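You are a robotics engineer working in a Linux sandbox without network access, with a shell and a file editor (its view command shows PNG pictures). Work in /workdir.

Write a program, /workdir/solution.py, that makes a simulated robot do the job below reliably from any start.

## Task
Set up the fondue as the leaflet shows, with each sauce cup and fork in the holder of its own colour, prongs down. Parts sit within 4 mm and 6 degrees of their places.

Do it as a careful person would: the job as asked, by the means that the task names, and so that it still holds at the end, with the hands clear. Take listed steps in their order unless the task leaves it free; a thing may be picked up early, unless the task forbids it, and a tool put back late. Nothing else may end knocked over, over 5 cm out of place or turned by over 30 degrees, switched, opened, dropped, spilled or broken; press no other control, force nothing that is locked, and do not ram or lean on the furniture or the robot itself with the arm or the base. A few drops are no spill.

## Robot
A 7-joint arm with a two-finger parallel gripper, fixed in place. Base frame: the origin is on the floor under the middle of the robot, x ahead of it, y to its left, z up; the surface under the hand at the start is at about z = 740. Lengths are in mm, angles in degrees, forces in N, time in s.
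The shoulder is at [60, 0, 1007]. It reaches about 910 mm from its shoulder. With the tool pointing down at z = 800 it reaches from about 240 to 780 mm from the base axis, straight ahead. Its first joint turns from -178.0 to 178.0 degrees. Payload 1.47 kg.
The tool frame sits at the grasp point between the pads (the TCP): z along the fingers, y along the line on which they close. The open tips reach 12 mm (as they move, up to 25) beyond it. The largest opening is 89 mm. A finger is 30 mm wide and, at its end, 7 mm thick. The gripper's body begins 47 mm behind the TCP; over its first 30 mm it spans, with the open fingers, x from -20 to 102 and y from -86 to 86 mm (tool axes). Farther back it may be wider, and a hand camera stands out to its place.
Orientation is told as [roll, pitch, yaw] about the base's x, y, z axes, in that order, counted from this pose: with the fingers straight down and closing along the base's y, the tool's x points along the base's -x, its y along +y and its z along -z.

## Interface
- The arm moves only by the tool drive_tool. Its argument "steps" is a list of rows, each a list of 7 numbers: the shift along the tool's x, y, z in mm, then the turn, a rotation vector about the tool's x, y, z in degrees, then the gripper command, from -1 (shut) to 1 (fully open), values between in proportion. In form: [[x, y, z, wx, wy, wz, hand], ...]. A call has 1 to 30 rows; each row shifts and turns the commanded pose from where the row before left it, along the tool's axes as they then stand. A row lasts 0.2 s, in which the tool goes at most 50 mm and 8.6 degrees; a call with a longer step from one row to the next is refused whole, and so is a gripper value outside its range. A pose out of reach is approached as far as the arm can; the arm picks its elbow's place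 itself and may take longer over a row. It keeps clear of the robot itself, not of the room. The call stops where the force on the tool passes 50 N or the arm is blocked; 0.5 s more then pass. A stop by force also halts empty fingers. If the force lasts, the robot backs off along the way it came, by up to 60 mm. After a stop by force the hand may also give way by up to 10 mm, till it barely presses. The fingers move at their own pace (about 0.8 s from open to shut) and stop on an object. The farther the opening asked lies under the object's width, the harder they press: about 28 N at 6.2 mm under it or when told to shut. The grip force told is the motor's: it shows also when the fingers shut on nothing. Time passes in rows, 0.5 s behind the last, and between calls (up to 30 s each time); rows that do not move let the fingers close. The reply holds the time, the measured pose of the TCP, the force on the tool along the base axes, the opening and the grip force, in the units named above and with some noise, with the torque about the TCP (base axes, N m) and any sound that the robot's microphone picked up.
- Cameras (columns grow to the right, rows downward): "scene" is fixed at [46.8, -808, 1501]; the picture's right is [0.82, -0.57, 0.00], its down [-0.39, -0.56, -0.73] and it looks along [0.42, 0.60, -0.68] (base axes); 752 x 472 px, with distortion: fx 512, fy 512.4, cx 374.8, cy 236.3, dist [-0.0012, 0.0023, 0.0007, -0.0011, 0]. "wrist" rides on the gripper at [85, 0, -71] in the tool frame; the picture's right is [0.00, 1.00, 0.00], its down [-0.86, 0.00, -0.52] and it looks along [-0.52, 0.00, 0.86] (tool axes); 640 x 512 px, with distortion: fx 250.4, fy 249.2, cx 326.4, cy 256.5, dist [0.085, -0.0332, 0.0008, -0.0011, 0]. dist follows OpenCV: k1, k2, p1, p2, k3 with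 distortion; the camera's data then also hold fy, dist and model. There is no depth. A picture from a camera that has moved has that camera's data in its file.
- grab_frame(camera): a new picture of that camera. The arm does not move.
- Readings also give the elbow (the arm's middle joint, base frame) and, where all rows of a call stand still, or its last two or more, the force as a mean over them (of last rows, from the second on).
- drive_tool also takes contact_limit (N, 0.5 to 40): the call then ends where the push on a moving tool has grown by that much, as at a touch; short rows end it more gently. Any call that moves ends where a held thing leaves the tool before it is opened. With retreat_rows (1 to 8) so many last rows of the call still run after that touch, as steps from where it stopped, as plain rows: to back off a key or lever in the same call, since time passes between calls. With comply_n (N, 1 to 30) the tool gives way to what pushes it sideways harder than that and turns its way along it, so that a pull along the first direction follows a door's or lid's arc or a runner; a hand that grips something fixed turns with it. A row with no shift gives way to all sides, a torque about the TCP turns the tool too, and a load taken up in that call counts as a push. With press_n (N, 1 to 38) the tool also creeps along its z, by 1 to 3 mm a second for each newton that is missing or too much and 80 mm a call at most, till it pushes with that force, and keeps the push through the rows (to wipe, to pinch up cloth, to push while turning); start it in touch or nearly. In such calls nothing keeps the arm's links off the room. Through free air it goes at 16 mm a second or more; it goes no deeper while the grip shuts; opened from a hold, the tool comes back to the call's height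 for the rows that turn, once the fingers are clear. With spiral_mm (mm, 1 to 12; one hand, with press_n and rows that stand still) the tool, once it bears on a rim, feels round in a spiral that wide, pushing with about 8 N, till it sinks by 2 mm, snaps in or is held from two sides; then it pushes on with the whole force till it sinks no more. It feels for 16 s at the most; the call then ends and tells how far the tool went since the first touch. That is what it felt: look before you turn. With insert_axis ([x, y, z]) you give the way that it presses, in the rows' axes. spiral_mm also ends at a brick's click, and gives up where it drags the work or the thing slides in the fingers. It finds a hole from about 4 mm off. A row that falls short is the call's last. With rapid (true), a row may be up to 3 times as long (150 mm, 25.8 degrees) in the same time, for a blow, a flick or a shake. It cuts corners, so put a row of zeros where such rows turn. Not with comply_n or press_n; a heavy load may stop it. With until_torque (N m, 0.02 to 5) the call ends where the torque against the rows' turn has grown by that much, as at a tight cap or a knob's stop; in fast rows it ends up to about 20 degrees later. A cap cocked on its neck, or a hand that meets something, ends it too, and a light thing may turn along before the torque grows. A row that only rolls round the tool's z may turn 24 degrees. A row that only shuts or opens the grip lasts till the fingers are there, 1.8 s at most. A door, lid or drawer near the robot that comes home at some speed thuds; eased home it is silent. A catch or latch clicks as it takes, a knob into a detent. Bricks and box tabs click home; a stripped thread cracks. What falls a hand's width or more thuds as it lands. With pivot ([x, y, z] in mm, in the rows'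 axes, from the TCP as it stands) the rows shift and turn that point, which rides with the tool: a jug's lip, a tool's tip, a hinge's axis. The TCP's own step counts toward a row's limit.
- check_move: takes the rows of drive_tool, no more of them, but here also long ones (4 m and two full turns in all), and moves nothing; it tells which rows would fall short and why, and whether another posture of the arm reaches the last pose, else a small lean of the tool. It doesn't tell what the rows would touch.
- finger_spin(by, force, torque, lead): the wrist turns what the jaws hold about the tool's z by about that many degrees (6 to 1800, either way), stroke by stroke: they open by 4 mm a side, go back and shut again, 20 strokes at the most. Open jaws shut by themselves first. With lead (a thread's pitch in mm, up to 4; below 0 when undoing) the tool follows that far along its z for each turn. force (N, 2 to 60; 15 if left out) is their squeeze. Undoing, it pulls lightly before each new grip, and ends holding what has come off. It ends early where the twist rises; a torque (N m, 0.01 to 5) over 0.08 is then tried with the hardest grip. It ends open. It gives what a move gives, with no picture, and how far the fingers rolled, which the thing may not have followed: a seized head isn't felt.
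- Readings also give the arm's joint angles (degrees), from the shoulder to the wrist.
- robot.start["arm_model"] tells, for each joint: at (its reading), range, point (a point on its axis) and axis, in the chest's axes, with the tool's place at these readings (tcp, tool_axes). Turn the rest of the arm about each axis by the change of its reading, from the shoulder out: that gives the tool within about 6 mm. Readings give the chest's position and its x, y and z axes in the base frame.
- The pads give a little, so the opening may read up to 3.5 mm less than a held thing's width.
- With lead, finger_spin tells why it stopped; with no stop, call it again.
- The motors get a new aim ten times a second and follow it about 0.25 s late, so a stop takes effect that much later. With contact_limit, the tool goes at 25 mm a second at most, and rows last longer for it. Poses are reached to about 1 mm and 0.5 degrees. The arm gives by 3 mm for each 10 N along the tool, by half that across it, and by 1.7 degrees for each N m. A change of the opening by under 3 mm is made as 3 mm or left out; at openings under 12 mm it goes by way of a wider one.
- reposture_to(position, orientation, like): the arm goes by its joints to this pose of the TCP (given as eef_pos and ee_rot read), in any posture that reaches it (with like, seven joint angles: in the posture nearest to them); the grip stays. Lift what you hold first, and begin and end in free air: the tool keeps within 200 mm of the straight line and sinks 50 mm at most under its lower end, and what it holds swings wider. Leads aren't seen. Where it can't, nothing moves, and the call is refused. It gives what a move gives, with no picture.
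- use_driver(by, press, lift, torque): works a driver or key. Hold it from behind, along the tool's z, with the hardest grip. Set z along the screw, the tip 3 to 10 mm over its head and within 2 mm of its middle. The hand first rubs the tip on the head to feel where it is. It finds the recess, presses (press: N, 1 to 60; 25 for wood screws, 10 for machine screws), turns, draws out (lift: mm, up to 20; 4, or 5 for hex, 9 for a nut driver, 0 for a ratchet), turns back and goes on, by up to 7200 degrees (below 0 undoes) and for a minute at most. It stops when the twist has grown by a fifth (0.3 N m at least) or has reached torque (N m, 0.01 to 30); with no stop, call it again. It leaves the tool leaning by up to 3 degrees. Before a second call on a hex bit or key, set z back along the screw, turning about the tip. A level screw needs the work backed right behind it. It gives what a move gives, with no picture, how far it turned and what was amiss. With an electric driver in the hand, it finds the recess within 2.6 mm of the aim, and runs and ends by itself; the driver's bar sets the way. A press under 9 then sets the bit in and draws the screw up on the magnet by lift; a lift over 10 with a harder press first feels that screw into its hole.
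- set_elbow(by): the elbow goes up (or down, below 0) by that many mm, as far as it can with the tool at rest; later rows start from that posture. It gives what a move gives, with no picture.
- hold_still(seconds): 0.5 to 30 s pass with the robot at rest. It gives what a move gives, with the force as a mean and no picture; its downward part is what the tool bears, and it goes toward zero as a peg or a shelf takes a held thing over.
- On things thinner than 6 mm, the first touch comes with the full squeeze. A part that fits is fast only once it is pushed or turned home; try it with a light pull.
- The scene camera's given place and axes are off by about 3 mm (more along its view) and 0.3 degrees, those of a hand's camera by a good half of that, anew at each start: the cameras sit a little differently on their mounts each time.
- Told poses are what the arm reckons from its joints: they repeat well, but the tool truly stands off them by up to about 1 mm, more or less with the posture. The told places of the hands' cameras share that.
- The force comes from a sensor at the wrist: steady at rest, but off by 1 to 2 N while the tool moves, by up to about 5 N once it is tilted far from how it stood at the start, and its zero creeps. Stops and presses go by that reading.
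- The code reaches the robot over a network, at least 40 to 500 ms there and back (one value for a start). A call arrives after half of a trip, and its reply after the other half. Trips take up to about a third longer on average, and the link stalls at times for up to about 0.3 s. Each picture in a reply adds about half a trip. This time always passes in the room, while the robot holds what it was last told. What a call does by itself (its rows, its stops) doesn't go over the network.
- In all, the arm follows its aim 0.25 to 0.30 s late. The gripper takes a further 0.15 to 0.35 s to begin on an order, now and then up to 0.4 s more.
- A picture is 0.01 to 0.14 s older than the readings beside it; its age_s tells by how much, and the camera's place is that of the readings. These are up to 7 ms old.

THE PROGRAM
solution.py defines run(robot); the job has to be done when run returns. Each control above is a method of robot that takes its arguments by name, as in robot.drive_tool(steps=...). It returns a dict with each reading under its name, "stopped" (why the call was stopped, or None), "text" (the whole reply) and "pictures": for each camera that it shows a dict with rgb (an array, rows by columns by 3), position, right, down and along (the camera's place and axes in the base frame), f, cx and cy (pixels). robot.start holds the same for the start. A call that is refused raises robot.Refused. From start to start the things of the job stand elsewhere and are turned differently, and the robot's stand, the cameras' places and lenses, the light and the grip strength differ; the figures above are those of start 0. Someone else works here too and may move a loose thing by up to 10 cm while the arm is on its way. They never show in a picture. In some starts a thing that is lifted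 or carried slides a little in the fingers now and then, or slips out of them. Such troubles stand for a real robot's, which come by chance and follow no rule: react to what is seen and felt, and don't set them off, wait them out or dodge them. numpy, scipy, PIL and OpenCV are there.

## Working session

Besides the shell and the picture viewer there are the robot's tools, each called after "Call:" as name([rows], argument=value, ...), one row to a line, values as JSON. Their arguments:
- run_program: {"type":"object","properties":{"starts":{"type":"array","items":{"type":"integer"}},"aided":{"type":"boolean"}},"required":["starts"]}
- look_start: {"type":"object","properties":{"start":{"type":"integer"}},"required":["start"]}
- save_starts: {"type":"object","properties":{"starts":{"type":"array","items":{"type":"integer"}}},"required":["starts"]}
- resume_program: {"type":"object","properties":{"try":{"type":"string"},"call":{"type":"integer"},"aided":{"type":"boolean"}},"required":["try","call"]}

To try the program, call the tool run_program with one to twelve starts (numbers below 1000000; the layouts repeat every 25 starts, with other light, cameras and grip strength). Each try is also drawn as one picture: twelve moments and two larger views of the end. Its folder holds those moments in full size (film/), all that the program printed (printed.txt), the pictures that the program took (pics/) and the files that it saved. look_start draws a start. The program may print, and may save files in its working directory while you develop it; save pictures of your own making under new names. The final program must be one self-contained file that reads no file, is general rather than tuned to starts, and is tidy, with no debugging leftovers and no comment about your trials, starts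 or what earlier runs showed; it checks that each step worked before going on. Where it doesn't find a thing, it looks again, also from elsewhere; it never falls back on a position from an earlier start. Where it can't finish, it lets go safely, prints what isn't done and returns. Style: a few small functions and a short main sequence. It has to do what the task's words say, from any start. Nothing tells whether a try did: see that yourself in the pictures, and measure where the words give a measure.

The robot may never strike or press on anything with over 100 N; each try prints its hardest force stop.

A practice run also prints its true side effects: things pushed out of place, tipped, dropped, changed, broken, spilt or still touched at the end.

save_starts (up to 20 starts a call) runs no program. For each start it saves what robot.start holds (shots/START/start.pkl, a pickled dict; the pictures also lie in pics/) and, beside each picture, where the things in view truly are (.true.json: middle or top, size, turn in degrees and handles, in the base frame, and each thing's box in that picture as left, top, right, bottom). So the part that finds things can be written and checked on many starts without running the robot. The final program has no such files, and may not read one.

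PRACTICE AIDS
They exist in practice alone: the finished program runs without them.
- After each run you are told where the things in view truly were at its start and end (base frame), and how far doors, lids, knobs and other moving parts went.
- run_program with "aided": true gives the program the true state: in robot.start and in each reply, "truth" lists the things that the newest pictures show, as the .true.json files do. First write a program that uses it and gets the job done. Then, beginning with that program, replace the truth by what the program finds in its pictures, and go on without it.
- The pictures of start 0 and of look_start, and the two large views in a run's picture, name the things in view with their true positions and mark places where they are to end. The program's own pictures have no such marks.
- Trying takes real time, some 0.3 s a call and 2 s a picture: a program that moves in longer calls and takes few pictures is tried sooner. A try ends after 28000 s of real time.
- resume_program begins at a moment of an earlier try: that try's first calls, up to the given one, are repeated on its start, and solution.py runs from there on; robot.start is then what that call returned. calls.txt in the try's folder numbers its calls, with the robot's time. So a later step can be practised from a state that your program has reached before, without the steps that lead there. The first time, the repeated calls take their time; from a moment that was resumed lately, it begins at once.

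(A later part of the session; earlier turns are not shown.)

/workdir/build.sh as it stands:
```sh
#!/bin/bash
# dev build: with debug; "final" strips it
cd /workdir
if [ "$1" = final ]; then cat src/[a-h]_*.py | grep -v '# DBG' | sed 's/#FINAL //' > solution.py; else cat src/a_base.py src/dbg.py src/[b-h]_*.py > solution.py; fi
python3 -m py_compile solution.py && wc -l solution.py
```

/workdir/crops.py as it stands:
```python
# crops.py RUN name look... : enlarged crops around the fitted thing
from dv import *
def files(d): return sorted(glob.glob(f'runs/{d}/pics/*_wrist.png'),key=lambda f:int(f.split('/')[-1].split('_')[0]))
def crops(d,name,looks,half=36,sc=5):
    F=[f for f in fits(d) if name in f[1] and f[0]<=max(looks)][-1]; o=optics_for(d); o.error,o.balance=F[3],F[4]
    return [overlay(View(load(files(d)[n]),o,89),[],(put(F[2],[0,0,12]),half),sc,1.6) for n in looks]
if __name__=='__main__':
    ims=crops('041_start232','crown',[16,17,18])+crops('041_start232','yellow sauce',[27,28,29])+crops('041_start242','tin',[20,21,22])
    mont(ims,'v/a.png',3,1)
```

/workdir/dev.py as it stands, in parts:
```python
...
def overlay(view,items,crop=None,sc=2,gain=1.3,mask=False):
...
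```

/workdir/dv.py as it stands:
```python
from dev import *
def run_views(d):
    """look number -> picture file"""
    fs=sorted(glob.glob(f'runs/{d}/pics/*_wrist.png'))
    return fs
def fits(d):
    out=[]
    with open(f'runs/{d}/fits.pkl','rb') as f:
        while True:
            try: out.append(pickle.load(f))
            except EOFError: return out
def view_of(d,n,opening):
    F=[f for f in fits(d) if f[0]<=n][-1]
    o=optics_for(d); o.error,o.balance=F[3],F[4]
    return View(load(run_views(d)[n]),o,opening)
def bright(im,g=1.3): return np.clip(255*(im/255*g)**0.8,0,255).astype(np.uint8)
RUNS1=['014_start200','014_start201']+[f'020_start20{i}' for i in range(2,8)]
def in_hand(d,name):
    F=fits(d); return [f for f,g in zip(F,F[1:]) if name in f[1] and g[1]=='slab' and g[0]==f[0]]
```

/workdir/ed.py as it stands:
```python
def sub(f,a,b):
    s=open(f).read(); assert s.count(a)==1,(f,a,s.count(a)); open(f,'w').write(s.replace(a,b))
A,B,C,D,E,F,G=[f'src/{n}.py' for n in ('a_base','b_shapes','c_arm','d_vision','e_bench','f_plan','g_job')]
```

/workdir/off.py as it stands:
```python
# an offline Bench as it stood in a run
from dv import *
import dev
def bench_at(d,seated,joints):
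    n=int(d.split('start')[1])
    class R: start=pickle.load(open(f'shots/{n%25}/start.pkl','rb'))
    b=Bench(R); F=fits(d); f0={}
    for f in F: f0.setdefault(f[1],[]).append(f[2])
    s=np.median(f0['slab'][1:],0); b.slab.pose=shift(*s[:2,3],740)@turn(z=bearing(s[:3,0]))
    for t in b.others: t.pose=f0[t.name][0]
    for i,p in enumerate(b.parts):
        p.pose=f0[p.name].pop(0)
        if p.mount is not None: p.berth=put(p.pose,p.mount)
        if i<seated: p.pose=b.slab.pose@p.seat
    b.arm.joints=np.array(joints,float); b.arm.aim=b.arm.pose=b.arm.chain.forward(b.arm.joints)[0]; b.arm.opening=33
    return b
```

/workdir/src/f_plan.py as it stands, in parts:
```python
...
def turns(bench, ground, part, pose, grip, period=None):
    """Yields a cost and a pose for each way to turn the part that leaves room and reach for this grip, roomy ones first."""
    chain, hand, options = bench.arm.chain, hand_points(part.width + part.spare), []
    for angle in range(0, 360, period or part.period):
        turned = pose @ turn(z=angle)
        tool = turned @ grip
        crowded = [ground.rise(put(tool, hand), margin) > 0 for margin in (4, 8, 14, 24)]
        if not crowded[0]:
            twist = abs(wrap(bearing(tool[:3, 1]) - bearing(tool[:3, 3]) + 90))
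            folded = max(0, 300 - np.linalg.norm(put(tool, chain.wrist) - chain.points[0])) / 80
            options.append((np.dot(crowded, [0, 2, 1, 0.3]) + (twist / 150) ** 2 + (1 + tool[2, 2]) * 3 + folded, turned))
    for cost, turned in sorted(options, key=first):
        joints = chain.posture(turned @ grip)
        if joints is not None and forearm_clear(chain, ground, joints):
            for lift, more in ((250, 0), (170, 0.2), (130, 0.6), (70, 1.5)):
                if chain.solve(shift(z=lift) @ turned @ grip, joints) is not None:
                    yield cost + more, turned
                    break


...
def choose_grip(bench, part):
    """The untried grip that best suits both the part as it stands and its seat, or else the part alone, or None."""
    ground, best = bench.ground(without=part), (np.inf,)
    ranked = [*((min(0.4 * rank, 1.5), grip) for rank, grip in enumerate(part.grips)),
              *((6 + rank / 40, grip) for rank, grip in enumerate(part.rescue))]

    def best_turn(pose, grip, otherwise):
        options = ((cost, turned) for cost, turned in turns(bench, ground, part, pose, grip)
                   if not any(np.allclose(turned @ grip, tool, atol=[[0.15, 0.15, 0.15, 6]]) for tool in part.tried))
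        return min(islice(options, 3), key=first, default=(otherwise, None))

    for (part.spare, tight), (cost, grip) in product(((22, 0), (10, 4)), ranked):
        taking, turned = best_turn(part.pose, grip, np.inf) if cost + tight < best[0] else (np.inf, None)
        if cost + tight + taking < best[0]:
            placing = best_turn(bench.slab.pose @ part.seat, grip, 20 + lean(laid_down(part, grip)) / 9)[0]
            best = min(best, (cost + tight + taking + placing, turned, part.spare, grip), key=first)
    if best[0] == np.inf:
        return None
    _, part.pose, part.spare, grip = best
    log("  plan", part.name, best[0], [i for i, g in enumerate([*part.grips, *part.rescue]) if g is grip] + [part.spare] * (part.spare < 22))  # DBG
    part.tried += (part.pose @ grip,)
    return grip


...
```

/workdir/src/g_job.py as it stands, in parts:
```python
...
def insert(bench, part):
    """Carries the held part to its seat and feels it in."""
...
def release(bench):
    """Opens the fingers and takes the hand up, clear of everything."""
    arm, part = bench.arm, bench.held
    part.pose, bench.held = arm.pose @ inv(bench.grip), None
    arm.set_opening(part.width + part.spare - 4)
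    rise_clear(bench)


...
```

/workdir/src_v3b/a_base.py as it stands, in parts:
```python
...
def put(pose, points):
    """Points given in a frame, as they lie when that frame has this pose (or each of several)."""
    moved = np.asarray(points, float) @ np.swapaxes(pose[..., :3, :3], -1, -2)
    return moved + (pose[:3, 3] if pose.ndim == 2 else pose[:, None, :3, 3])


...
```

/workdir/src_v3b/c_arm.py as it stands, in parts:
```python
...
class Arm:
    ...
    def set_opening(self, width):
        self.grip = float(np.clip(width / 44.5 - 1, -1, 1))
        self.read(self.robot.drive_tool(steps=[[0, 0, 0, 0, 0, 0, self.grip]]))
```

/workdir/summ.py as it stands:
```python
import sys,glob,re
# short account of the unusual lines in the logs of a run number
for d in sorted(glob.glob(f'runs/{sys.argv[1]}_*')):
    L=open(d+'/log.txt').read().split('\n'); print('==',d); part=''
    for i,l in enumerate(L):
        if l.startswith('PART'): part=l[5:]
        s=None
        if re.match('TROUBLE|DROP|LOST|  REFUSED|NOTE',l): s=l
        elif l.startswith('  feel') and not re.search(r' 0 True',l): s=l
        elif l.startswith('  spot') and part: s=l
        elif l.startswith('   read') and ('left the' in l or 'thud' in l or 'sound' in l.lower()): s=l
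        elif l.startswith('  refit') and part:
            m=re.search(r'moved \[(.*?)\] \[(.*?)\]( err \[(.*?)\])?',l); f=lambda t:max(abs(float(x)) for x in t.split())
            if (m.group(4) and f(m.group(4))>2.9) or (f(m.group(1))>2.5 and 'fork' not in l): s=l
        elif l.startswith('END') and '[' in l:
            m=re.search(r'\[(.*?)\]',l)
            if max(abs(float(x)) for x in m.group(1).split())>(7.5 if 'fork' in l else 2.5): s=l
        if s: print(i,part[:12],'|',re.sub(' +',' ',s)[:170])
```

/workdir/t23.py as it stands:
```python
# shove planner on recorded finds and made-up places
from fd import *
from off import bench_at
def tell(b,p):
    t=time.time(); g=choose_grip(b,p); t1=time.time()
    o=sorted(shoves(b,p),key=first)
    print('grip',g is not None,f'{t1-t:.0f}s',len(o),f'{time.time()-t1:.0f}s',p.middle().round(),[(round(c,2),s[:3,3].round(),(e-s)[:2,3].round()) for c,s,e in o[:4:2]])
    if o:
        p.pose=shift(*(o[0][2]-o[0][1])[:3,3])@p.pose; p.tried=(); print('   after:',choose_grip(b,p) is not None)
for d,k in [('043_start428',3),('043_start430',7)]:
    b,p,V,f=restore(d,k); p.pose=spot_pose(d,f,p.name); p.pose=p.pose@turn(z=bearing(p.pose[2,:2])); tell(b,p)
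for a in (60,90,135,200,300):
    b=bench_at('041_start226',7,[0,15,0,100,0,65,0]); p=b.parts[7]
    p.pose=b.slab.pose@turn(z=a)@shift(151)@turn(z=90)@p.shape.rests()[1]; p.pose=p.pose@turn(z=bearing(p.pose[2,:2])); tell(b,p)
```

View /workdir/runs/044_start427/film.png

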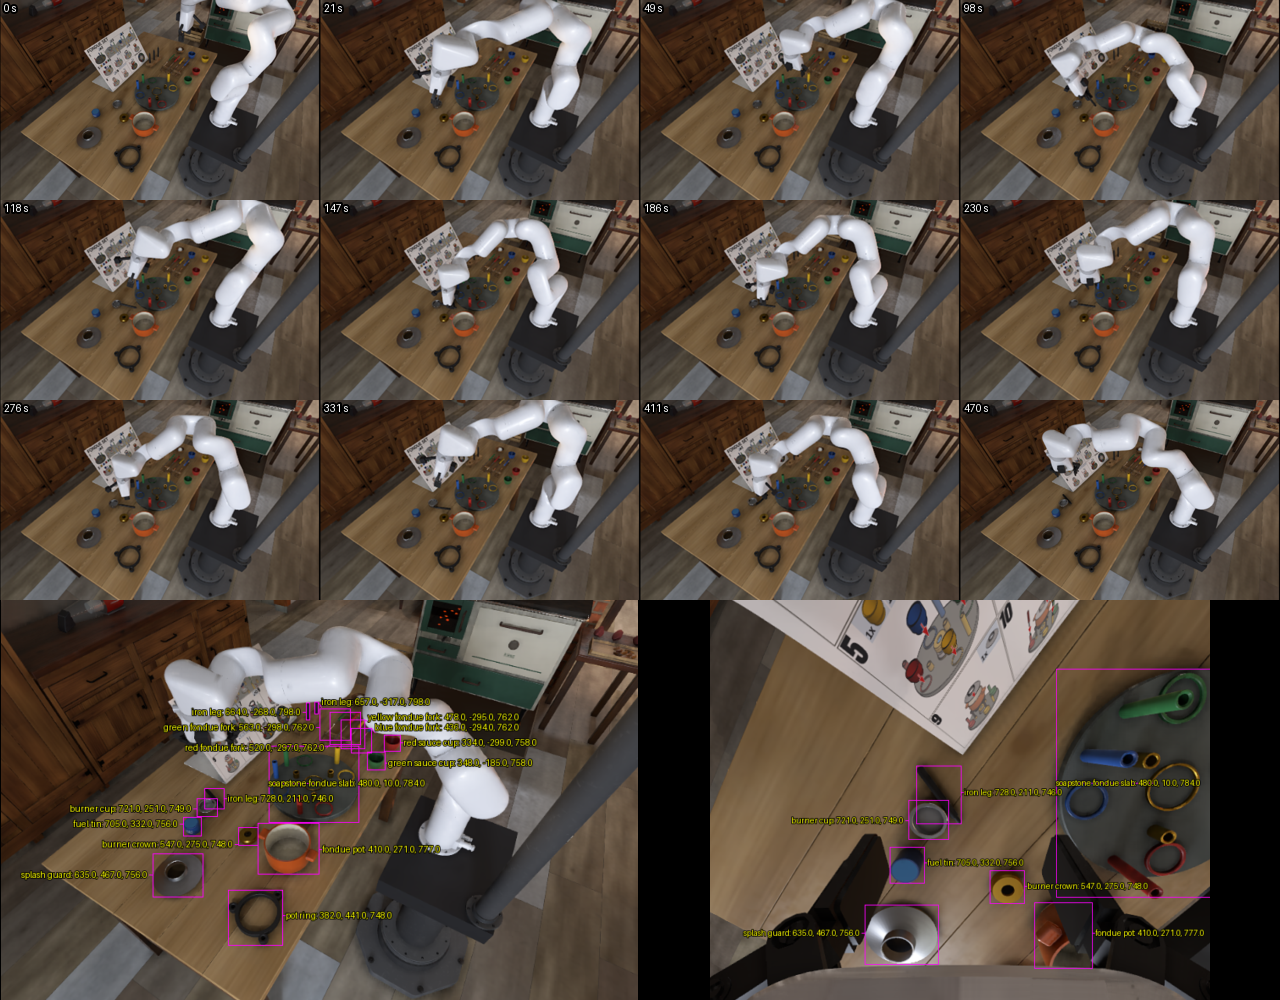

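```bash
cd /workdir && cat > /tmp/e4.py <<'EOF'
from ed import *
sub(F,'for margin in (4, 8, 14, 24)]','for margin in (min(4, part.spare // 2), 8, 14, 24)]')
sub(F,'product(((22, 0), (10, 4)), ranked)','product(((22, 0), (10, 4), (5, 9)), ranked)')
sub(G,'arm.set_opening(part.width + part.spare - 4)','arm.set_opening(part.width + max(part.spare - 4, 6))')
EOF
python3 /tmp/e4.py; OMP_NUM_THREADS=1 python3 t23.py | cut -c1-70
./build.sh
```

```text
grip True 6s 0 0s [ 589. -244.  747.] []
grip True 6s 18 0s [ 571. -370.  746.] [(np.float64(0.9), array([ 573.
   after: True
grip False 7s 18 0s [555. 132. 745.] [(np.float64(0.92), array([503., 
   after: True
grip False 6s 30 0s [480. 152. 745.] [(np.float64(0.78), array([548., 
   after: True
grip False 6s 28 0s [373. 108. 745.] [(np.float64(0.89), array([411., 
   after: True
grip False 7s 48 0s [338. -51. 745.] [(np.float64(0.73), array([306., 
   after: True
grip False 6s 14 0s [ 555. -130.  745.] [(np.float64(0.86), array([ 50
   after: True
1457 solution.py
```

Call:
run_program(starts=[423,425,431,433,436,440], aided=true)

```text
start 423: the program ran to its end; ended at 1021 s after 418 calls; force stops 0; side effects: none; picture: runs/045_start423/film.png
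truly, at the start (base frame, mm): soapstone fondue slab middle [439.0, -84.0, 784.0], turned -89.0 degrees; burner cup middle [715.0, 191.0, 749.0], turned 87.0 degrees; fuel tin middle [614.0, 149.0, 756.0], turned -26.0 degrees; burner crown middle [647.0, 46.0, 748.0], turned -121.0 degrees; iron leg middle [642.0, -293.0, 798.0], turned -82.0 degrees; iron leg middle [649.0, -343.0, 798.0], turned -82.0 degrees; iron leg middle [656.0, -392.0, 798.0], turned -82.0 degrees; pot ring middle [406.0, 411.0, 748.0], turned -85.0 degrees; fondue pot middle [415.0, 182.0, 777.0], turned 88.0 degrees; splash guard middle [700.0, 331.0, 756.0], turned -43.0 degrees; green sauce cup middle [386.0, -282.0, 758.0], turned -84.0 degrees; red sauce cup middle [386.0, -461.0, 758.0], turned 92.0 degrees; blue sauce cup middle [308.0, -458.0, 758.0], turned 102.0 degrees; yellow sauce cup middle [574.0, -609.0, 758.0], turned -4.0 degrees; blue fondue fork middle [457.0, -375.0, 762.0], turned 0.0 degrees; yellow fondue fork middle [499.0, -375.0, 762.0], turned 0.0 degrees
truly, at the end (base frame, mm): soapstone fondue slab middle [439.0, -84.0, 784.0], turned -89.0 degrees; burner cup middle [439.0, -85.0, 767.0], turned 80.0 degrees; burner crown middle [439.0, -85.0, 789.0], turned -141.0 degrees; iron leg middle [407.0, -139.0, 811.0], turned -68.0 degrees; iron leg middle [504.0, -82.0, 810.0], turned -38.0 degrees; iron leg middle [406.0, -27.0, 811.0], turned -53.0 degrees; pot ring middle [450.0, -82.0, 857.0], turned -90.0 degrees; fondue pot middle [439.0, -82.0, 896.0], turned -90.0 degrees; splash guard middle [439.0, -83.0, 944.0], turned -90.0 degrees; green sauce cup middle [519.0, -162.0, 776.0], turned 23.0 degrees; red sauce cup middle [359.0, -8.0, 776.0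], turned 128.0 degrees; blue sauce cup middle [516.0, -5.0, 776.0], turned 111.0 degrees; yellow sauce cup middle [362.0, -165.0, 776.0], turned 31.0 degrees; blue fondue fork middle [560.0, -49.0, 868.0], turned -77.0 degrees; yellow fondue fork middle [421.0, -209.0, 868.0], turned 75.0 degrees; red fondue fork middle [414.0, 39.0, 868.0], turned -63.0 degrees
The fondue is set up.

start 425: the program ran to its end; ended at 981 s after 498 calls; force stops 0; side effects: none; picture: runs/045_start425/film.png
truly, at the start (base frame, mm): soapstone fondue slab middle [506.0, -45.0, 784.0], turned -91.0 degrees; burner cup middle [651.0, 153.0, 749.0], turned 85.0 degrees; fuel tin middle [689.0, 240.0, 756.0], turned -118.0 degrees; burner crown middle [605.0, 240.0, 748.0], turned 52.0 degrees; iron leg middle [671.0, -278.0, 798.0], turned -91.0 degrees; iron leg middle [671.0, -328.0, 798.0], turned -91.0 degrees; iron leg middle [670.0, -378.0, 798.0], turned -91.0 degrees; pot ring middle [315.0, 415.0, 748.0], turned 12.0 degrees; fondue pot middle [414.0, 222.0, 777.0], turned 9.0 degrees; splash guard middle [633.0, 452.0, 756.0], turned -34.0 degrees; green sauce cup middle [366.0, -238.0, 758.0], turned -87.0 degrees; red sauce cup middle [336.0, -362.0, 758.0], turned 55.0 degrees; blue sauce cup middle [487.0, -566.0, 758.0], turned 166.0 degrees; yellow sauce cup middle [382.0, -539.0, 758.0], turned 25.0 degrees; blue fondue fork middle [447.0, -367.0, 762.0], turned 1.0 degrees; yellow fondue fork middle [489.0, -366.0, 762.0], turned 1.0 degrees
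truly, at the end (base frame, mm): soapstone fondue slab middle [506.0, -45.0, 784.0], turned -91.0 degrees; burner cup middle [506.0, -45.0, 767.0], turned 110.0 degrees; burner crown middle [505.0, -46.0, 789.0], turned 36.0 degrees; iron leg middle [475.0, 13.0, 810.0], turned -24.0 degrees; iron leg middle [471.0, -100.0, 811.0], turned -78.0 degrees; pot ring middle [501.0, -35.0, 857.0], turned 28.0 degrees; fondue pot middle [506.0, -45.0, 896.0], turned -88.0 degrees; splash guard middle [506.0, -44.0, 944.0], turned -75.0 degrees; green sauce cup middle [582.0, -126.0, 776.0], turned -47.0 degrees; red sauce cup middle [430.0, 36.0, 776.0], turned 109.0 degrees; blue sauce cup middle [586.0, 32.0, 776.0], turned -147.0 degrees; yellow sauce cup middle [425.0, -122.0, 776.0], turned 88.0 degrees; blue fondue fork middle [628.0, -15.0, 868.0], turned -78.0 degrees; yellow fondue fork middle [481.0, -168.0, 868.0], turned 59.0 degrees; red fondue fork middle [487.0, 80.0, 868.0], turned -32.0 degrees; green fondue fork middle [626.0, -80.0, 868.0], turned 88.0 degrees
The fondue is set up.

start 431: the program ran to its end; ended at 774 s after 411 calls; force stops 0; side effects: none; picture: runs/045_start431/film.png
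truly, at the start (base frame, mm): soapstone fondue slab middle [500.0, -96.0, 784.0], turned -93.0 degrees; burner cup middle [614.0, 120.0, 749.0], turned -89.0 degrees; fuel tin middle [736.0, 140.0, 756.0], turned 105.0 degrees; burner crown middle [532.0, 110.0, 748.0], turned -79.0 degrees; iron leg middle [640.0, -318.0, 798.0], turned -89.0 degrees; iron leg middle [641.0, -368.0, 798.0], turned -89.0 degrees; iron leg middle [642.0, -418.0, 798.0], turned -89.0 degrees; pot ring middle [397.0, 361.0, 748.0], turned 51.0 degrees; fondue pot middle [390.0, 160.0, 777.0], turned -1.0 degrees; splash guard middle [727.0, 321.0, 756.0], turned -124.0 degrees; green sauce cup middle [342.0, -472.0, 758.0], turned -163.0 degrees; red sauce cup middle [330.0, -388.0, 758.0], turned -105.0 degrees; blue sauce cup middle [483.0, -596.0, 758.0], turned -120.0 degrees; yellow sauce cup middle [367.0, -643.0, 758.0], turned -83.0 degrees; blue fondue fork middle [429.0, -430.0, 762.0], turned 14.0 degrees; yellow fondue fork middle [470.0, -420.0, 762.0], turned 14.0 degrees
truly, at the end (base frame, mm): soapstone fondue slab middle [500.0, -96.0, 784.0], turned -93.0 degrees; burner cup middle [500.0, -96.0, 767.0], turned -108.0 degrees; burner crown middle [501.0, -96.0, 789.0], turned -28.0 degrees; iron leg middle [464.0, -151.0, 810.0], turned -85.0 degrees; iron leg middle [564.0, -99.0, 811.0], turned -19.0 degrees; pot ring middle [494.0, -87.0, 857.0], turned 28.0 degrees; fondue pot middle [498.0, -96.0, 896.0], turned -96.0 degrees; splash guard middle [499.0, -95.0, 944.0], turned -165.0 degrees; green sauce cup middle [575.0, -178.0, 776.0], turned -63.0 degrees; red sauce cup middle [426.0, -14.0, 776.0], turned -27.0 degrees; blue sauce cup middle [581.0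, -21.0, 776.0], turned -82.0 degrees; yellow sauce cup middle [418.0, -170.0, 776.0], turned -46.0 degrees; blue fondue fork middle [624.0, -68.0, 868.0], turned -79.0 degrees; yellow fondue fork middle [472.0, -219.0, 868.0], turned 74.0 degrees; red fondue fork middle [485.0, 30.0, 868.0], turned -47.0 degrees; green fondue fork middle [620.0, -134.0, 868.0], turned 75.0 degrees
The fondue is set up.

start 433: the program ran to its end; ended at 942 s after 382 calls; force stops 0; side effects: none; picture: runs/045_start433/film.png
truly, at the start (base frame, mm): soapstone fondue slab middle [478.0, -88.0, 784.0], turned -87.0 degrees; burner cup middle [679.0, 134.0, 749.0], turned -70.0 degrees; fuel tin middle [562.0, 162.0, 756.0], turned 117.0 degrees; burner crown middle [819.0, 163.0, 748.0], turned 167.0 degrees; iron leg middle [645.0, -323.0, 798.0], turned -97.0 degrees; iron leg middle [639.0, -373.0, 798.0], turned -97.0 degrees; iron leg middle [633.0, -422.0, 798.0], turned -97.0 degrees; pot ring middle [374.0, 329.0, 748.0], turned 34.0 degrees; fondue pot middle [401.0, 155.0, 777.0], turned -1.0 degrees; splash guard middle [580.0, 341.0, 756.0], turned -76.0 degrees; green sauce cup middle [348.0, -285.0, 758.0], turned -90.0 degrees; red sauce cup middle [319.0, -418.0, 758.0], turned -125.0 degrees; blue sauce cup middle [468.0, -595.0, 758.0], turned 61.0 degrees; yellow sauce cup middle [333.0, -581.0, 758.0], turned 21.0 degrees; blue fondue fork middle [425.0, -371.0, 762.0], turned -10.0 degrees; yellow fondue fork middle [467.0, -378.0, 762.0], turned -10.0 degrees
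truly, at the end (base frame, mm): soapstone fondue slab middle [478.0, -88.0, 784.0], turned -87.0 degrees; burner cup middle [478.0, -88.0, 767.0], turned -76.0 degrees; fuel tin middle [560.0, 122.0, 762.0], turned -90.0 degrees; burner crown middle [819.0, 163.0, 748.0], turned 167.0 degrees; iron leg middle [645.0, -323.0, 798.0], turned -97.0 degrees; iron leg middle [639.0, -373.0, 798.0], turned -97.0 degrees; iron leg middle [633.0, -422.0, 798.0], turned -97.0 degrees; pot ring middle [374.0, 329.0, 748.0], turned 34.0 degrees; fondue pot middle [401.0, 155.0, 777.0], turned -1.0 degrees; splash guard middle [580.0, 341.0, 756.0], turned -76.0 degrees; green sauce cup middle [348.0, -285.0, 758.0], turned -90.0 degrees; red sauce cup middle [319.0, -418.0, 758.0], turned -125.0 degrees; blue sauce cup middle [468.0, -595.0, 758.0], turned 61.0 degrees; yellow sauce cup middle [333.0, -581.0, 758.0], turned 21.0 degrees; blue fondue fork middle [425.0, -371.0, 762.0], turned -10.0 degrees; yellow fondue fork middle [467.0, -378.0, 762.0], turned -10.0 degrees
fuel tin: the fuel tin has to be laid down and taken anew
fuel tin: the fuel tin has to be laid down and taken anew
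fuel tin: the fuel tin has to be laid down and taken anew
fuel tin: the fuel tin has to be laid down and taken anew
fuel tin: the fuel tin has to be laid down and taken anew
fuel tin: the fuel tin has to be laid down and taken anew
fuel tin: the fuel tin has to be laid down and taken anew
fuel tin: the fuel tin has to be laid down and taken anew
fuel tin: the fuel tin has to be laid down and taken anew
fuel tin: the fuel tin has to be laid down and taken anew
fuel tin: the fuel tin has to be laid down and taken anew
fuel tin: the fuel tin has to be laid down and taken anew
Stopped: the fuel tin could not be seated
Not done: fuel tin, burner crown, yellow sauce cup, blue sauce cup, red sauce cup, green sauce cup, iron leg, iron leg, iron leg, pot ring, fondue pot, splash guard, blue fondue fork, yellow fondue fork, red fondue fork, green fondue fork

start 436: the program ran to its end; ended at 821 s after 429 calls; force stops 0; side effects: none; picture: runs/045_start436/film.png
truly, at the start (base frame, mm): soapstone fondue slab middle [444.0, 314.0, 784.0], turned -43.0 degrees; burner cup middle [382.0, 699.0, 749.0], turned 128.0 degrees; fuel tin middle [488.0, 558.0, 756.0], turned -71.0 degrees; burner crown middle [310.0, 570.0, 748.0], turned -38.0 degrees; iron leg middle [718.0, 257.0, 798.0], turned -25.0 degrees; iron leg middle [764.0, 236.0, 798.0], turned -25.0 degrees; iron leg middle [809.0, 215.0, 798.0], turned -25.0 degrees; pot ring middle [33.0, 607.0, 748.0], turned -79.0 degrees; fondue pot middle [191.0, 434.0, 777.0], turned 50.0 degrees; splash guard middle [199.0, 724.0, 756.0], turned 66.0 degrees; green sauce cup middle [483.0, 80.0, 758.0], turned -45.0 degrees; red sauce cup middle [508.0, -11.0, 758.0], turned -59.0 degrees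; blue sauce cup middle [590.0, -48.0, 758.0], turned -12.0 degrees; yellow sauce cup middle [639.0, -138.0, 758.0], turned 16.0 degrees; blue fondue fork middle [639.0, 45.0, 762.0], turned 43.0 degrees; yellow fondue fork middle [670.0, 74.0, 762.0], turned 43.0 degrees
truly, at the end (base frame, mm): soapstone fondue slab middle [444.0, 314.0, 784.0], turned -43.0 degrees; burner cup middle [444.0, 315.0, 767.0], turned 114.0 degrees; burner crown middle [444.0, 315.0, 789.0], turned -67.0 degrees; iron leg middle [381.0, 330.0, 810.0], turned 4.0 degrees; iron leg middle [489.0, 362.0, 810.0], turned -6.0 degrees; pot ring middle [451.0, 322.0, 857.0], turned -43.0 degrees; fondue pot middle [444.0, 315.0, 896.0], turned -44.0 degrees; splash guard middle [445.0, 315.0, 944.0], turned 20.0 degrees; green sauce cup middle [556.0, 318.0, 776.0], turned 10.0 degrees; red sauce cup middle [334.0, 312.0, 776.0], turned 16.0 degrees; blue sauce cup middle [441.0, 426.0, 776.0], turned 32.0 degrees; yellow sauce cup middle [448.0, 204.0, 776.0], turned 62.0 degrees; blue fondue fork middle [504.0, 426.0, 868.0], turned -30.0 degrees; yellow fondue fork middle [518.0, 213.0, 868.0], turned 122.0 degrees; red fondue fork middle [339.0, 385.0, 868.0], turned -2.0 degrees; green fondue fork middle [551.0, 382.0, 868.0], turned 106.0 degrees
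The fondue is set up.

start 440: the program ran to its end; ended at 708 s after 330 calls; force stops 0; side effects: none; picture: runs/045_start440/film.png
truly, at the start (base frame, mm): soapstone fondue slab middle [486.0, -92.0, 784.0], turned -90.0 degrees; burner cup middle [614.0, 125.0, 749.0], turned -91.0 degrees; fuel tin middle [680.0, 201.0, 756.0], turned 80.0 degrees; burner crown middle [533.0, 114.0, 748.0], turned -101.0 degrees; iron leg middle [633.0, -354.0, 798.0], turned -98.0 degrees; iron leg middle [626.0, -403.0, 798.0], turned -98.0 degrees; iron leg middle [619.0, -453.0, 798.0], turned -98.0 degrees; pot ring middle [356.0, 326.0, 748.0], turned -138.0 degrees; fondue pot middle [395.0, 136.0, 777.0], turned -1.0 degrees; splash guard middle [557.0, 326.0, 756.0], turned 86.0 degrees; green sauce cup middle [357.0, -294.0, 758.0], turned -77.0 degrees; red sauce cup middle [349.0, -420.0, 758.0], turned -45.0 degrees; blue sauce cup middle [464.0, -620.0, 758.0], turned -2.0 degrees; yellow sauce cup middle [356.0, -573.0, 758.0], turned -84.0 degrees; blue fondue fork middle [435.0, -415.0, 762.0], turned 0.0 degrees; yellow fondue fork middle [477.0, -415.0, 762.0], turned 0.0 degrees
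truly, at the end (base frame, mm): soapstone fondue slab middle [486.0, -92.0, 784.0], turned -90.0 degrees; burner cup middle [486.0, -92.0, 767.0], turned -105.0 degrees; burner crown middle [486.0, -91.0, 789.0], turned -113.0 degrees; iron leg middle [453.0, -149.0, 810.0], turned -83.0 degrees; iron leg middle [551.0, -92.0, 810.0], turned -18.0 degrees; iron leg middle [454.0, -36.0, 810.0], turned -54.0 degrees; pot ring middle [497.0, -92.0, 858.0], turned -90.0 degrees; fondue pot middle [486.0, -93.0, 897.0], turned -91.0 degrees; splash guard middle [486.0, -92.0, 945.0], turned 43.0 degrees; green sauce cup middle [564.0, -171.0, 776.0], turned -29.0 degrees; red sauce cup middle [407.0, -13.0, 776.0], turned 10.0 degrees; blue sauce cup middle [564.0, -13.0, 776.0], turned 43.0 degrees; yellow sauce cup middle [408.0, -171.0, 776.0], turned -35.0 degrees; blue fondue fork middle [608.0, -60.0, 868.0], turned -79.0 degrees; yellow fondue fork middle [464.0, -219.0, 868.0], turned 75.0 degrees; red fondue fork middle [464.0, 32.0, 868.0], turned -45.0 degrees
The fondue is set up.
```

```bash
cd /workdir && python3 summ.py 045 | cut -c1-170 | awk '/^==/{n=0} n++<24'
```

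```text
== runs/045_start423
1  | NOTE unwind [-65. 2.5 -0.6 94.2 0. 83.3 114.4]
116 fuel tin |  refit fuel tin -0.0 moved [-4.7 -1.5 32.2] [-168.5 -63.2 -0. ] err [-85.9 6.9 -0. ] tilt 180.0/0
137 fuel tin |  spot fuel tin 3 170 [0.71, 0.72, 0.21, 0.35, 0.14, 0.69, 0.2, 0.65, 0.0] err [ 0.6 -0.4 0.2] tilt 0.0/0
526 splash guard |  read 537.8 [682.2 284.4 808. ] [-0.6, 0.7, 0.2] 0.0 [ 11. 42. 16. 93. -25. 28. 24.] stopped in row 6: the held thing left the tool; the commanded pose
528 splash guard | TROUBLE the arm was stopped on its way
575 splash guard |  spot splash guard 3 170 [0.75, 0.75, 0.2, 0.1, 0.07, 0.43, 0.19, 0.67, 0.01] err [ 0.5 -0.9 0. ] tilt 0.0/0
816 green fondue |  feel green fondue fork 1 True 0.21
992 inspect |  refit splash guard 0.52 moved [-0.2 2.6 -0.1] [-0.2 -0.2 0.3] err [ 0.3 -0. 0.8] tilt 0.4/0
== runs/045_start425
1  | NOTE unwind [-58.5 -18.2 0.2 114.2 0. 84. 121.6]
25  | NOTE unwind [-46.1 11.8 81.3 109.5 -18.6 55.3 23.7]
36  | NOTE unwind [ 111.5 -26.5 -148.1 77.1 0.8 84.6 -107.6]
220 blue sauce c |  refit blue sauce cup -0.01 moved [-1.4 -0.4 -0.1] [ 0. 0. -0.] err [ 51.6 -34.7 -0.1] tilt 0.0/0
237 blue sauce c |  spot blue sauce cup 3 170 [0.75, 0.74, 0.19, 0.32, 0.14, 0.34, 0.26, 0.61, -0.01] err [-0.4 -0.3 0. ] tilt 0.0/0
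434 iron leg |  feel iron leg 1 True 0.68
992 inspect | NOTE doubt green fondue fork
1036 green fondue |  spot green fondue fork 3 170 [0.1, 0.16, 0.3, 0.06, 0.11, 0.44, 0.46] 
1139 inspect | NOTE unwind [ 133.5 -46.2 -156.7 67.9 48.2 103.5 -116.8]
1189 inspect | NOTE unwind [ 123.9 -12.8 -123.7 123.9 74.8 75.7 -129.3]
== runs/045_start431
1  | NOTE unwind [ 63.6 -50.9 -46. 125.4 -34. 94.3 -152.4]
968 inspect | NOTE unwind [ 109. -16.6 -114.4 124.2 68.1 76.8 -128.4]
== runs/045_start433
1  | NOTE unwind [-39.1 -15.2 7.5 121. 2.1 74.1 147.6]
126 fuel tin | TROUBLE the fuel tin has to be laid down and taken anew
177 fuel tin |  spot fuel tin 3 170 [0.33, 0.33, 0.18, 0.52, 0.12, 0.32, 0.19, 0.32, 0.33] err [-0.6 -0.5 -0.3] tilt 90.0/90
195 fuel tin | TROUBLE the fuel tin has to be laid down and taken anew
242 fuel tin |  spot fuel tin 3 170 [0.29, 0.3, 0.15, 0.42, 0.14, 0.31, 0.14, 0.27, 0.09] err [-0.4 -0.5 -0.3] tilt 90.0/90
260 fuel tin | TROUBLE the fuel tin has to be laid down and taken anew
309 fuel tin |  spot fuel tin 3 170 [0.31, 0.29, 0.14, 0.44, 0.15, 0.32, 0.13, 0.28, 0.43] err [-0.9 -0.3 -0.3] tilt 90.0/90
326 fuel tin |  refit fuel tin 0.25 moved [-32. 0.3 -0.3] [ -0.8 0.5 180. ] err [ 1.3 -0.3 0.8] tilt 89.4/90
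328 fuel tin | TROUBLE the fuel tin has to be laid down and taken anew
377 fuel tin |  spot fuel tin 3 170 [0.31, 0.31, 0.13, 0.49, 0.14, 0.31, 0.13, 0.42, 0.45] err [ 0.1 -0.9 -0.3] tilt 90.0/90
385 fuel tin |  refit fuel tin 0.26 moved [31.9 -0.4 0.4] [ 0. 0. -179.9] err [-0.5 -1.4 0.1] tilt 90.0/90
395 fuel tin | TROUBLE the fuel tin has to be laid down and taken anew
401 fuel tin | NOTE unwind [ 54.2 30.9 -42.6 116. 29.9 44.1 173.4]
450 fuel tin |  spot fuel tin 3 170 [0.26, 0.27, 0.12, 0.52, 0.14, 0.3, 0.12, 0.45, 0.36] err [ 0.6 -0.6 -0.3] tilt 90.0/90
458 fuel tin |  refit fuel tin 0.23 moved [32.1 -0.7 0.7] [ 0.7 46.5 -173.6] err [ 0.3 -0.7 0.4] tilt 90.0/90
468 fuel tin | TROUBLE the fuel tin has to be laid down and taken anew
472 fuel tin | NOTE unwind [ 12.7 22.6 -3.3 119.3 26.3 38.5 169.7]
521 fuel tin |  spot fuel tin 3 170 [0.3, 0.3, 0.14, 0.53, 0.14, 0.3, 0.14, 0.46, 0.15] err [ 0.2 -1.1 -0.3] tilt 90.0/90
529 fuel tin |  refit fuel tin 0.28 moved [31.8 -0.6 0.6] [ -0. 0. 179.9] err [-0.5 -1.4 0.3] tilt 90.0/90
539 fuel tin | TROUBLE the fuel tin has to be laid down and taken anew
590 fuel tin |  spot fuel tin 3 170 [0.29, 0.29, 0.15, 0.48, 0.14, 0.31, 0.14, 0.27, 0.32] err [-0.2 -1.1 -0.3] tilt 90.0/90
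598 fuel tin |  refit fuel tin 0.26 moved [31.9 -0.2 0.7] [ 0.4 46.5 173.6] err [-0.8 -1. 0.4] tilt 90.0/90
608 fuel tin | TROUBLE the fuel tin has to be laid down and taken anew
== runs/045_start436
1  | NOTE unwind [ 73. -48.7 -52.9 119.7 -37. 93.8 -151. ]
261 red sauce cu |  refit red sauce cup 0.33 moved [-0.2 0.2 -5.8] [-0.4 -0. 0.1] err [0. 0.5 1.1] tilt 0.1/0
342 iron leg |  feel iron leg 1 True 1.11
365 iron leg |  read 304.4 [727. 220.3 879.6] [0.2, 0.3, -0.5] 0.0 [ 26. 39. -6. 82. -11. 43. 42.] stopped in row 7: the held thing left the tool; the commanded pose is 
367 iron leg | TROUBLE the arm was stopped on its way
410 iron leg |  spot iron leg 3 170 [0.51, 0.49, 0.51, 0.25, 0.23, 0.49, 0.01] err [0.5 0.6 0.5] tilt 0.0/0
825 red fondue f |  feel red fondue fork 1 True 69.57
832 red fondue f |  feel red fondue fork 2 True -0.43
1024 inspect | NOTE unwind [ 169.7 -27. -119.7 114.2 63.4 69. -123.4]
== runs/045_start440
1  | NOTE unwind [ 62.8 -50.9 -45.7 123.5 -34. 96.1 -154.1]
143 burner crown | NOTE unwind [-139.9 -7.3 127.7 135. 8.2 40.4 -2.4]
425 pot ring |  refit pot ring 0.1 moved [ 0.8 0.5 -1.5] [-0.6 2.3 -0.2] err [-2.1 -0.1 8.4] tilt 2.6/6
435 pot ring |  refit pot ring 0.17 moved [ 1.4 -0.3 -6.1] [-1.7 -1.9 -0.5] err [-0.9 -0.8 0.3] tilt 2.6/3
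442 pot ring |  feel pot ring 1 True -0.15
609 yellow fondu |  refit yellow fondue fork 0.33 moved [ 0. 0. -0.1] [-2.9 1.1 0. ] err [-2. -3.2 0.5] tilt 3.0/3
620 yellow fondu |  refit yellow fondue fork 0.3 moved [ 0.2 0. -0.2] [ 1.1 -0.4 -0. ] err [-2. -3.3 0.5] tilt 1.6/2
626 yellow fondu |  refit yellow fondue fork 0.33 moved [ 0.2 -0.1 -0.1] [ 1.1 -0.4 -0. ] err [-2. -3.4 0.6] tilt 1.5/2
635 yellow fondu | NOTE doubt yellow fondue fork
681 yellow fondu |  spot yellow fondue fork 3 170 [0.09, 0.22, 0.38, 0.07, 0.09, 0.09, 0.4] err [-0.3 -0.8 0.2] tilt 1.6/2
839 inspect | NOTE unwind [ 101.6 -14.6 -108. 127. 67.4 79.9 -129.4]
```

```bash
cd /workdir && grep -n -E "PART|NOTE|plan|spot fuel|stopped|refit fuel|route|TROUBLE" runs/045_start433/log.txt | awk '/PART fuel/{f=1} f' | head -70 | sed 's/  */ /g' | cut -c1-190
```

```text
109:PART fuel tin
110: plan fuel tin 34.76 [6]
113: route 17 top 870.0 [572.8 160.6 818.5] [594.9 15.7 158.9 0. -30. ]
117: refit fuel tin 0.34 moved [0.1 0.1 0.2] [ 0. -0. -0.1] err [ 0.3 -0.3 -0.1] tilt 180.0/0
126: refit fuel tin 0.21 moved [1.1 0.5 0.7] [-0.1 -0.2 0.1] err [ 2.6 -0.9 0.6] tilt 179.8/0
127:TROUBLE the fuel tin has to be laid down and taken anew
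128:PART fuel tin
130: route 26 top 832.07 [554.1 141.1 832.1] [571.8 14.3 75.7 0.1 74.7]
135: read 132.5 [554.1 140.2 773.3] [0.4, -0.3, 0.4] 43.2 [ 47. 64. -13. 74. -42. 98. 142.] stopped in row 23: the force on the tool changed by as much as was ask 
141: route 31 top 984.18 [439.6 -60.5 984.2] [443.7 -7.8 247.4 0. 15. ]
150: route 15 top 984.43 [448.5 -82.7 981. ] [456.1 -10.4 180. 0. 18. ]
155: route 15 top 984.18 [ 432.2 -100.2 984.2] [443.7 -13.1 112.6 0. 15. ]
162: route 32 top 984.79 [509.2 136.6 967. ] [527.2 15. 247.8 0. 15. ]
169: route 15 top 966.77 [526.2 119.7 963.8] [539.6 12.8 180. 0. 18. ]
174: route 15 top 967.03 [518.1 97.2 967. ] [527.1 10.6 112.2 0. 15. ]
178: spot fuel tin 3 170 [0.33, 0.33, 0.18, 0.52, 0.12, 0.32, 0.19, 0.32, 0.33] err [-0.6 -0.5 -0.3] tilt 90.0/90
179: plan fuel tin 35.24 [15]
182: route 28 top 967.07 [548.8 116.3 826.2] [561. 12. 258.7 -15. -0. ]
186: refit fuel tin 0.38 moved [ 0.1 -0.9 0.6] [-0. -0. -0.3] err [-0.6 -1.5 0.3] tilt 90.0/90
195: refit fuel tin 0.26 moved [-0.1 0.2 -0.4] [ 0.9 0. -0.2] err [ 0.1 -0.9 0.1] tilt 90.7/90
196:TROUBLE the fuel tin has to be laid down and taken anew
197:PART fuel tin
199: route 19 top 796.85 [556.8 126.9 796.9] [571. 12.8 167.1 0. -16.1]
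204: read 202.8 [557.4 126.3 774.9] [-0.2, -0.6, 1.5] 43.5 [ 10. 34. 4. 101. 2. 61. 12.] stopped in row 10: the force on the tool changed by as much as was ask 
210: route 17 top 984.18 [439.6 -60.5 984.2] [443.7 -7.8 247.4 0. 15. ]
215: route 15 top 984.97 [448.5 -82.7 981. ] [456.1 -10.4 180. 0. 18. ]
220: route 15 top 984.18 [ 432.2 -100.2 984.2] [443.7 -13.1 112.6 0. 15. ]
227: route 32 top 984.31 [509.8 136.9 966. ] [527.8 15. 247.8 0. 15. ]
234: route 15 top 965.98 [526.8 120.1 962.8] [540.3 12.8 180. 0. 18. ]
239: route 15 top 965.96 [518.7 97.5 966. ] [527.8 10.6 112.2 0. 15. ]
243: spot fuel tin 3 170 [0.29, 0.3, 0.15, 0.42, 0.14, 0.31, 0.14, 0.27, 0.09] err [-0.4 -0.5 -0.3] tilt 90.0/90
244: plan fuel tin 34.57 [15]
247: route 13 top 965.62 [542.4 137.5 818.1] [559.5 14.2 163.3 0. -0. ]
251: refit fuel tin 0.25 moved [ 0.3 0.3 -0. ] [0. 0. 0.7] err [-0.1 -0.4 -0.4] tilt 90.0/90
260: refit fuel tin 0.22 moved [-0.2 0.5 -0.6] [ 0. 1.9 -0. ] err [ 0.1 -1.6 0.8] tilt 87.9/90
261:TROUBLE the fuel tin has to be laid down and taken anew
262:PART fuel tin
264: route 6 top 796.31 [556.3 127.1 796.3] [570.6 12.9 167.4 -0.1 -12.8]
269: read 262.7 [556.7 127.2 773.7] [0.0, -0.3, 0.5] 42.8 [-11. 36. 27. 104. -15. 57. 23.] stopped in row 10: the force on the tool changed by as much as was ask 
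275: route 17 top 984.18 [439.6 -60.5 984.2] [443.7 -7.8 247.4 0. 15. ]
280: route 15 top 984.25 [448.5 -82.7 981. ] [456.1 -10.4 180. 0. 18. ]
285: route 15 top 984.18 [ 432.2 -100.2 984.2] [443.7 -13.1 112.6 0. 15. ]
294: route 32 top 984.55 [509.5 137.5 965.3] [527.7 15.1 247.8 0. 15. ]
301: route 15 top 965.12 [526.5 120.7 962.1] [540.2 12.9 180. 0. 18. ]
306: route 15 top 965.29 [518.5 98.2 965.3] [527.7 10.7 112.2 0. 15. ]
310: spot fuel tin 3 170 [0.31, 0.29, 0.14, 0.44, 0.15, 0.32, 0.13, 0.28, 0.43] err [-0.9 -0.3 -0.3] tilt 90.0/90
311: plan fuel tin 34.57 [15]
314: route 13 top 965.36 [545.9 127.7 818.2] [560.6 13.2 167.2 0. -0. ]
318: refit fuel tin 0.25 moved [ 0.2 -0.4 0.1] [ 0. 0. -0.1] err [-0.7 -0.7 -0.2] tilt 90.0/90
327: refit fuel tin 0.25 moved [-32. 0.3 -0.3] [ -0.8 0.5 180. ] err [ 1.3 -0.3 0.8] tilt 89.4/90
328: refit fuel tin 0.25 moved [-0. 0.2 0. ] [-0. 0. 0.] err [ 1.3 -0.2 0.8] tilt 89.4/90
329:TROUBLE the fuel tin has to be laid down and taken anew
330:PART fuel tin
332: route 6 top 796.4 [551. 126.7 796.4] [565.3 12.9 167.3 0.1 14. ]
337: read 323.2 [551.7 127. 773.8] [0.0, 0.1, 0.6] 42.8 [ -5. 21. 18. 131. -32. 17. 40.] stopped in row 11: the force on the tool changed by as much as was ask 
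343: route 16 top 984.18 [439.6 -60.5 984.2] [443.7 -7.8 247.4 0. 15. ]
348: route 15 top 983.77 [448.5 -82.7 981. ] [456.1 -10.4 180. 0. 18. ]
353: route 15 top 984.18 [ 432.2 -100.2 984.2] [443.7 -13.1 112.6 0. 15. ]
362: route 32 top 983.71 [509.8 137.7 965.3] [528.1 15.1 247.8 0. 15. ]
369: route 15 top 965.24 [526.9 120.9 962.1] [540.5 12.9 180. 0. 18. ]
374: route 15 top 965.31 [518.8 98.4 965.3] [528. 10.7 112.2 0. 15. ]
378: spot fuel tin 3 170 [0.31, 0.31, 0.13, 0.49, 0.14, 0.31, 0.13, 0.42, 0.45] err [ 0.1 -0.9 -0.3] tilt 90.0/90
379: plan fuel tin 34.54 [14]
382: route 14 top 965.66 [563.3 127.1 818.2] [577.5 12.7 167.3 0. -0. ]
386: refit fuel tin 0.26 moved [31.9 -0.4 0.4] [ 0. 0. -179.9] err [-0.5 -1.4 0.1] tilt 90.0/90
395: refit fuel tin 0.23 moved [ 0.6 -0.2 -0.7] [ 0. 0.7 -0. ] err [ 0.1 -1. 0.6] tilt 89.3/90
396:TROUBLE the fuel tin has to be laid down and taken anew
397:PART fuel tin
402:NOTE unwind [ 54.2 30.9 -42.6 116. 29.9 44.1 173.4]
407: route 29 top 867.87 [552.3 126.9 796.9] [566.7 12.9 167.1 0. 14.1]
```

```bash
cd /workdir && grep -h "spot fuel tin . 750\|spot burner crown . 750" runs/04[2-5]*/log.txt | cut -c1-90 | sort | uniq | awk '{print $3,$6,$NF}' | tr '\n' ';'; grep -n "look" runs/045_start433/log.txt | sed -n 9,24p | tr '\n' ' '; cat > /tmp/p.py <<'EOF'
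import sys; sys.path.insert(0,'/workdir')
from fd import *
d='045_start433'; F=[f for f in fits(d) if f[1]=='fuel tin']
ims=[]
for f in F[1:11]:
    v=view_of(d,f[0],66); ims.append(overlay(v,[],(put(f[2],[0,0,16]),55),3,1.3))
cv2.imwrite('v/a.png',np.vstack([np.hstack(ims[:5]),np.hstack(ims[5:10])]))
print([f[0] for f in F[:11]])
EOF
python3 /tmp/p.py
```

```text
crown [0.44] 0.0/0;crown [0.52] 0.0/0;crown [0.53] 0.0/0;crown [0.56] 0.0/0;crown [0.57] 0.0/0;crown [0.61] 0.0/0;crown [0.64] 0.0/0;crown [0.65] 0.0/0;crown [0.65] 0.0/0;crown [0.65] 0.0/0;crown [0.67] 0.0/0;crown [0.6] 0.0/0;crown [0.71] 0.0/0;crown [0.72] 0.0/0;crown [0.72] 0.0/0;crown [0.73] 0.0/0;crown [0.74] 0.0/0;crown [0.75] 0.0/0;tin [0.53] 0.0/0;tin [0.56] 0.0/0;tin [0.59] 0.0/0;tin [0.63] 0.0/0;tin [0.63] 0.0/0;tin [0.63] 0.0/0;tin [0.63] 0.0/0;tin [0.63] 0.0/0;tin [0.65] 0.0/0;tin [0.66] 0.0/0;tin [0.67] 0.0/0;tin [0.68] 0.0/0;tin [0.69] 0.0/0;tin [0.6] 180.0/0;tin [0.71] 0.0/0;tin [0.73] 0.0/0;tin [0.7] 0.0/0;tin [0.7] 0.0/0;82:  look 9 95:  look 10 106:  look 11 116:  look 12 125:  look 13 146:  look 14 153:  look 15 158:  look 16 167:  look 17 172:  look 18 177:  look 19 185:  look 20 194:  look 21 213:  look 22 218:  look 23 223:  look 24 [8, 12, 13, 19, 20, 21, 27, 28, 29, 35, 36]
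```

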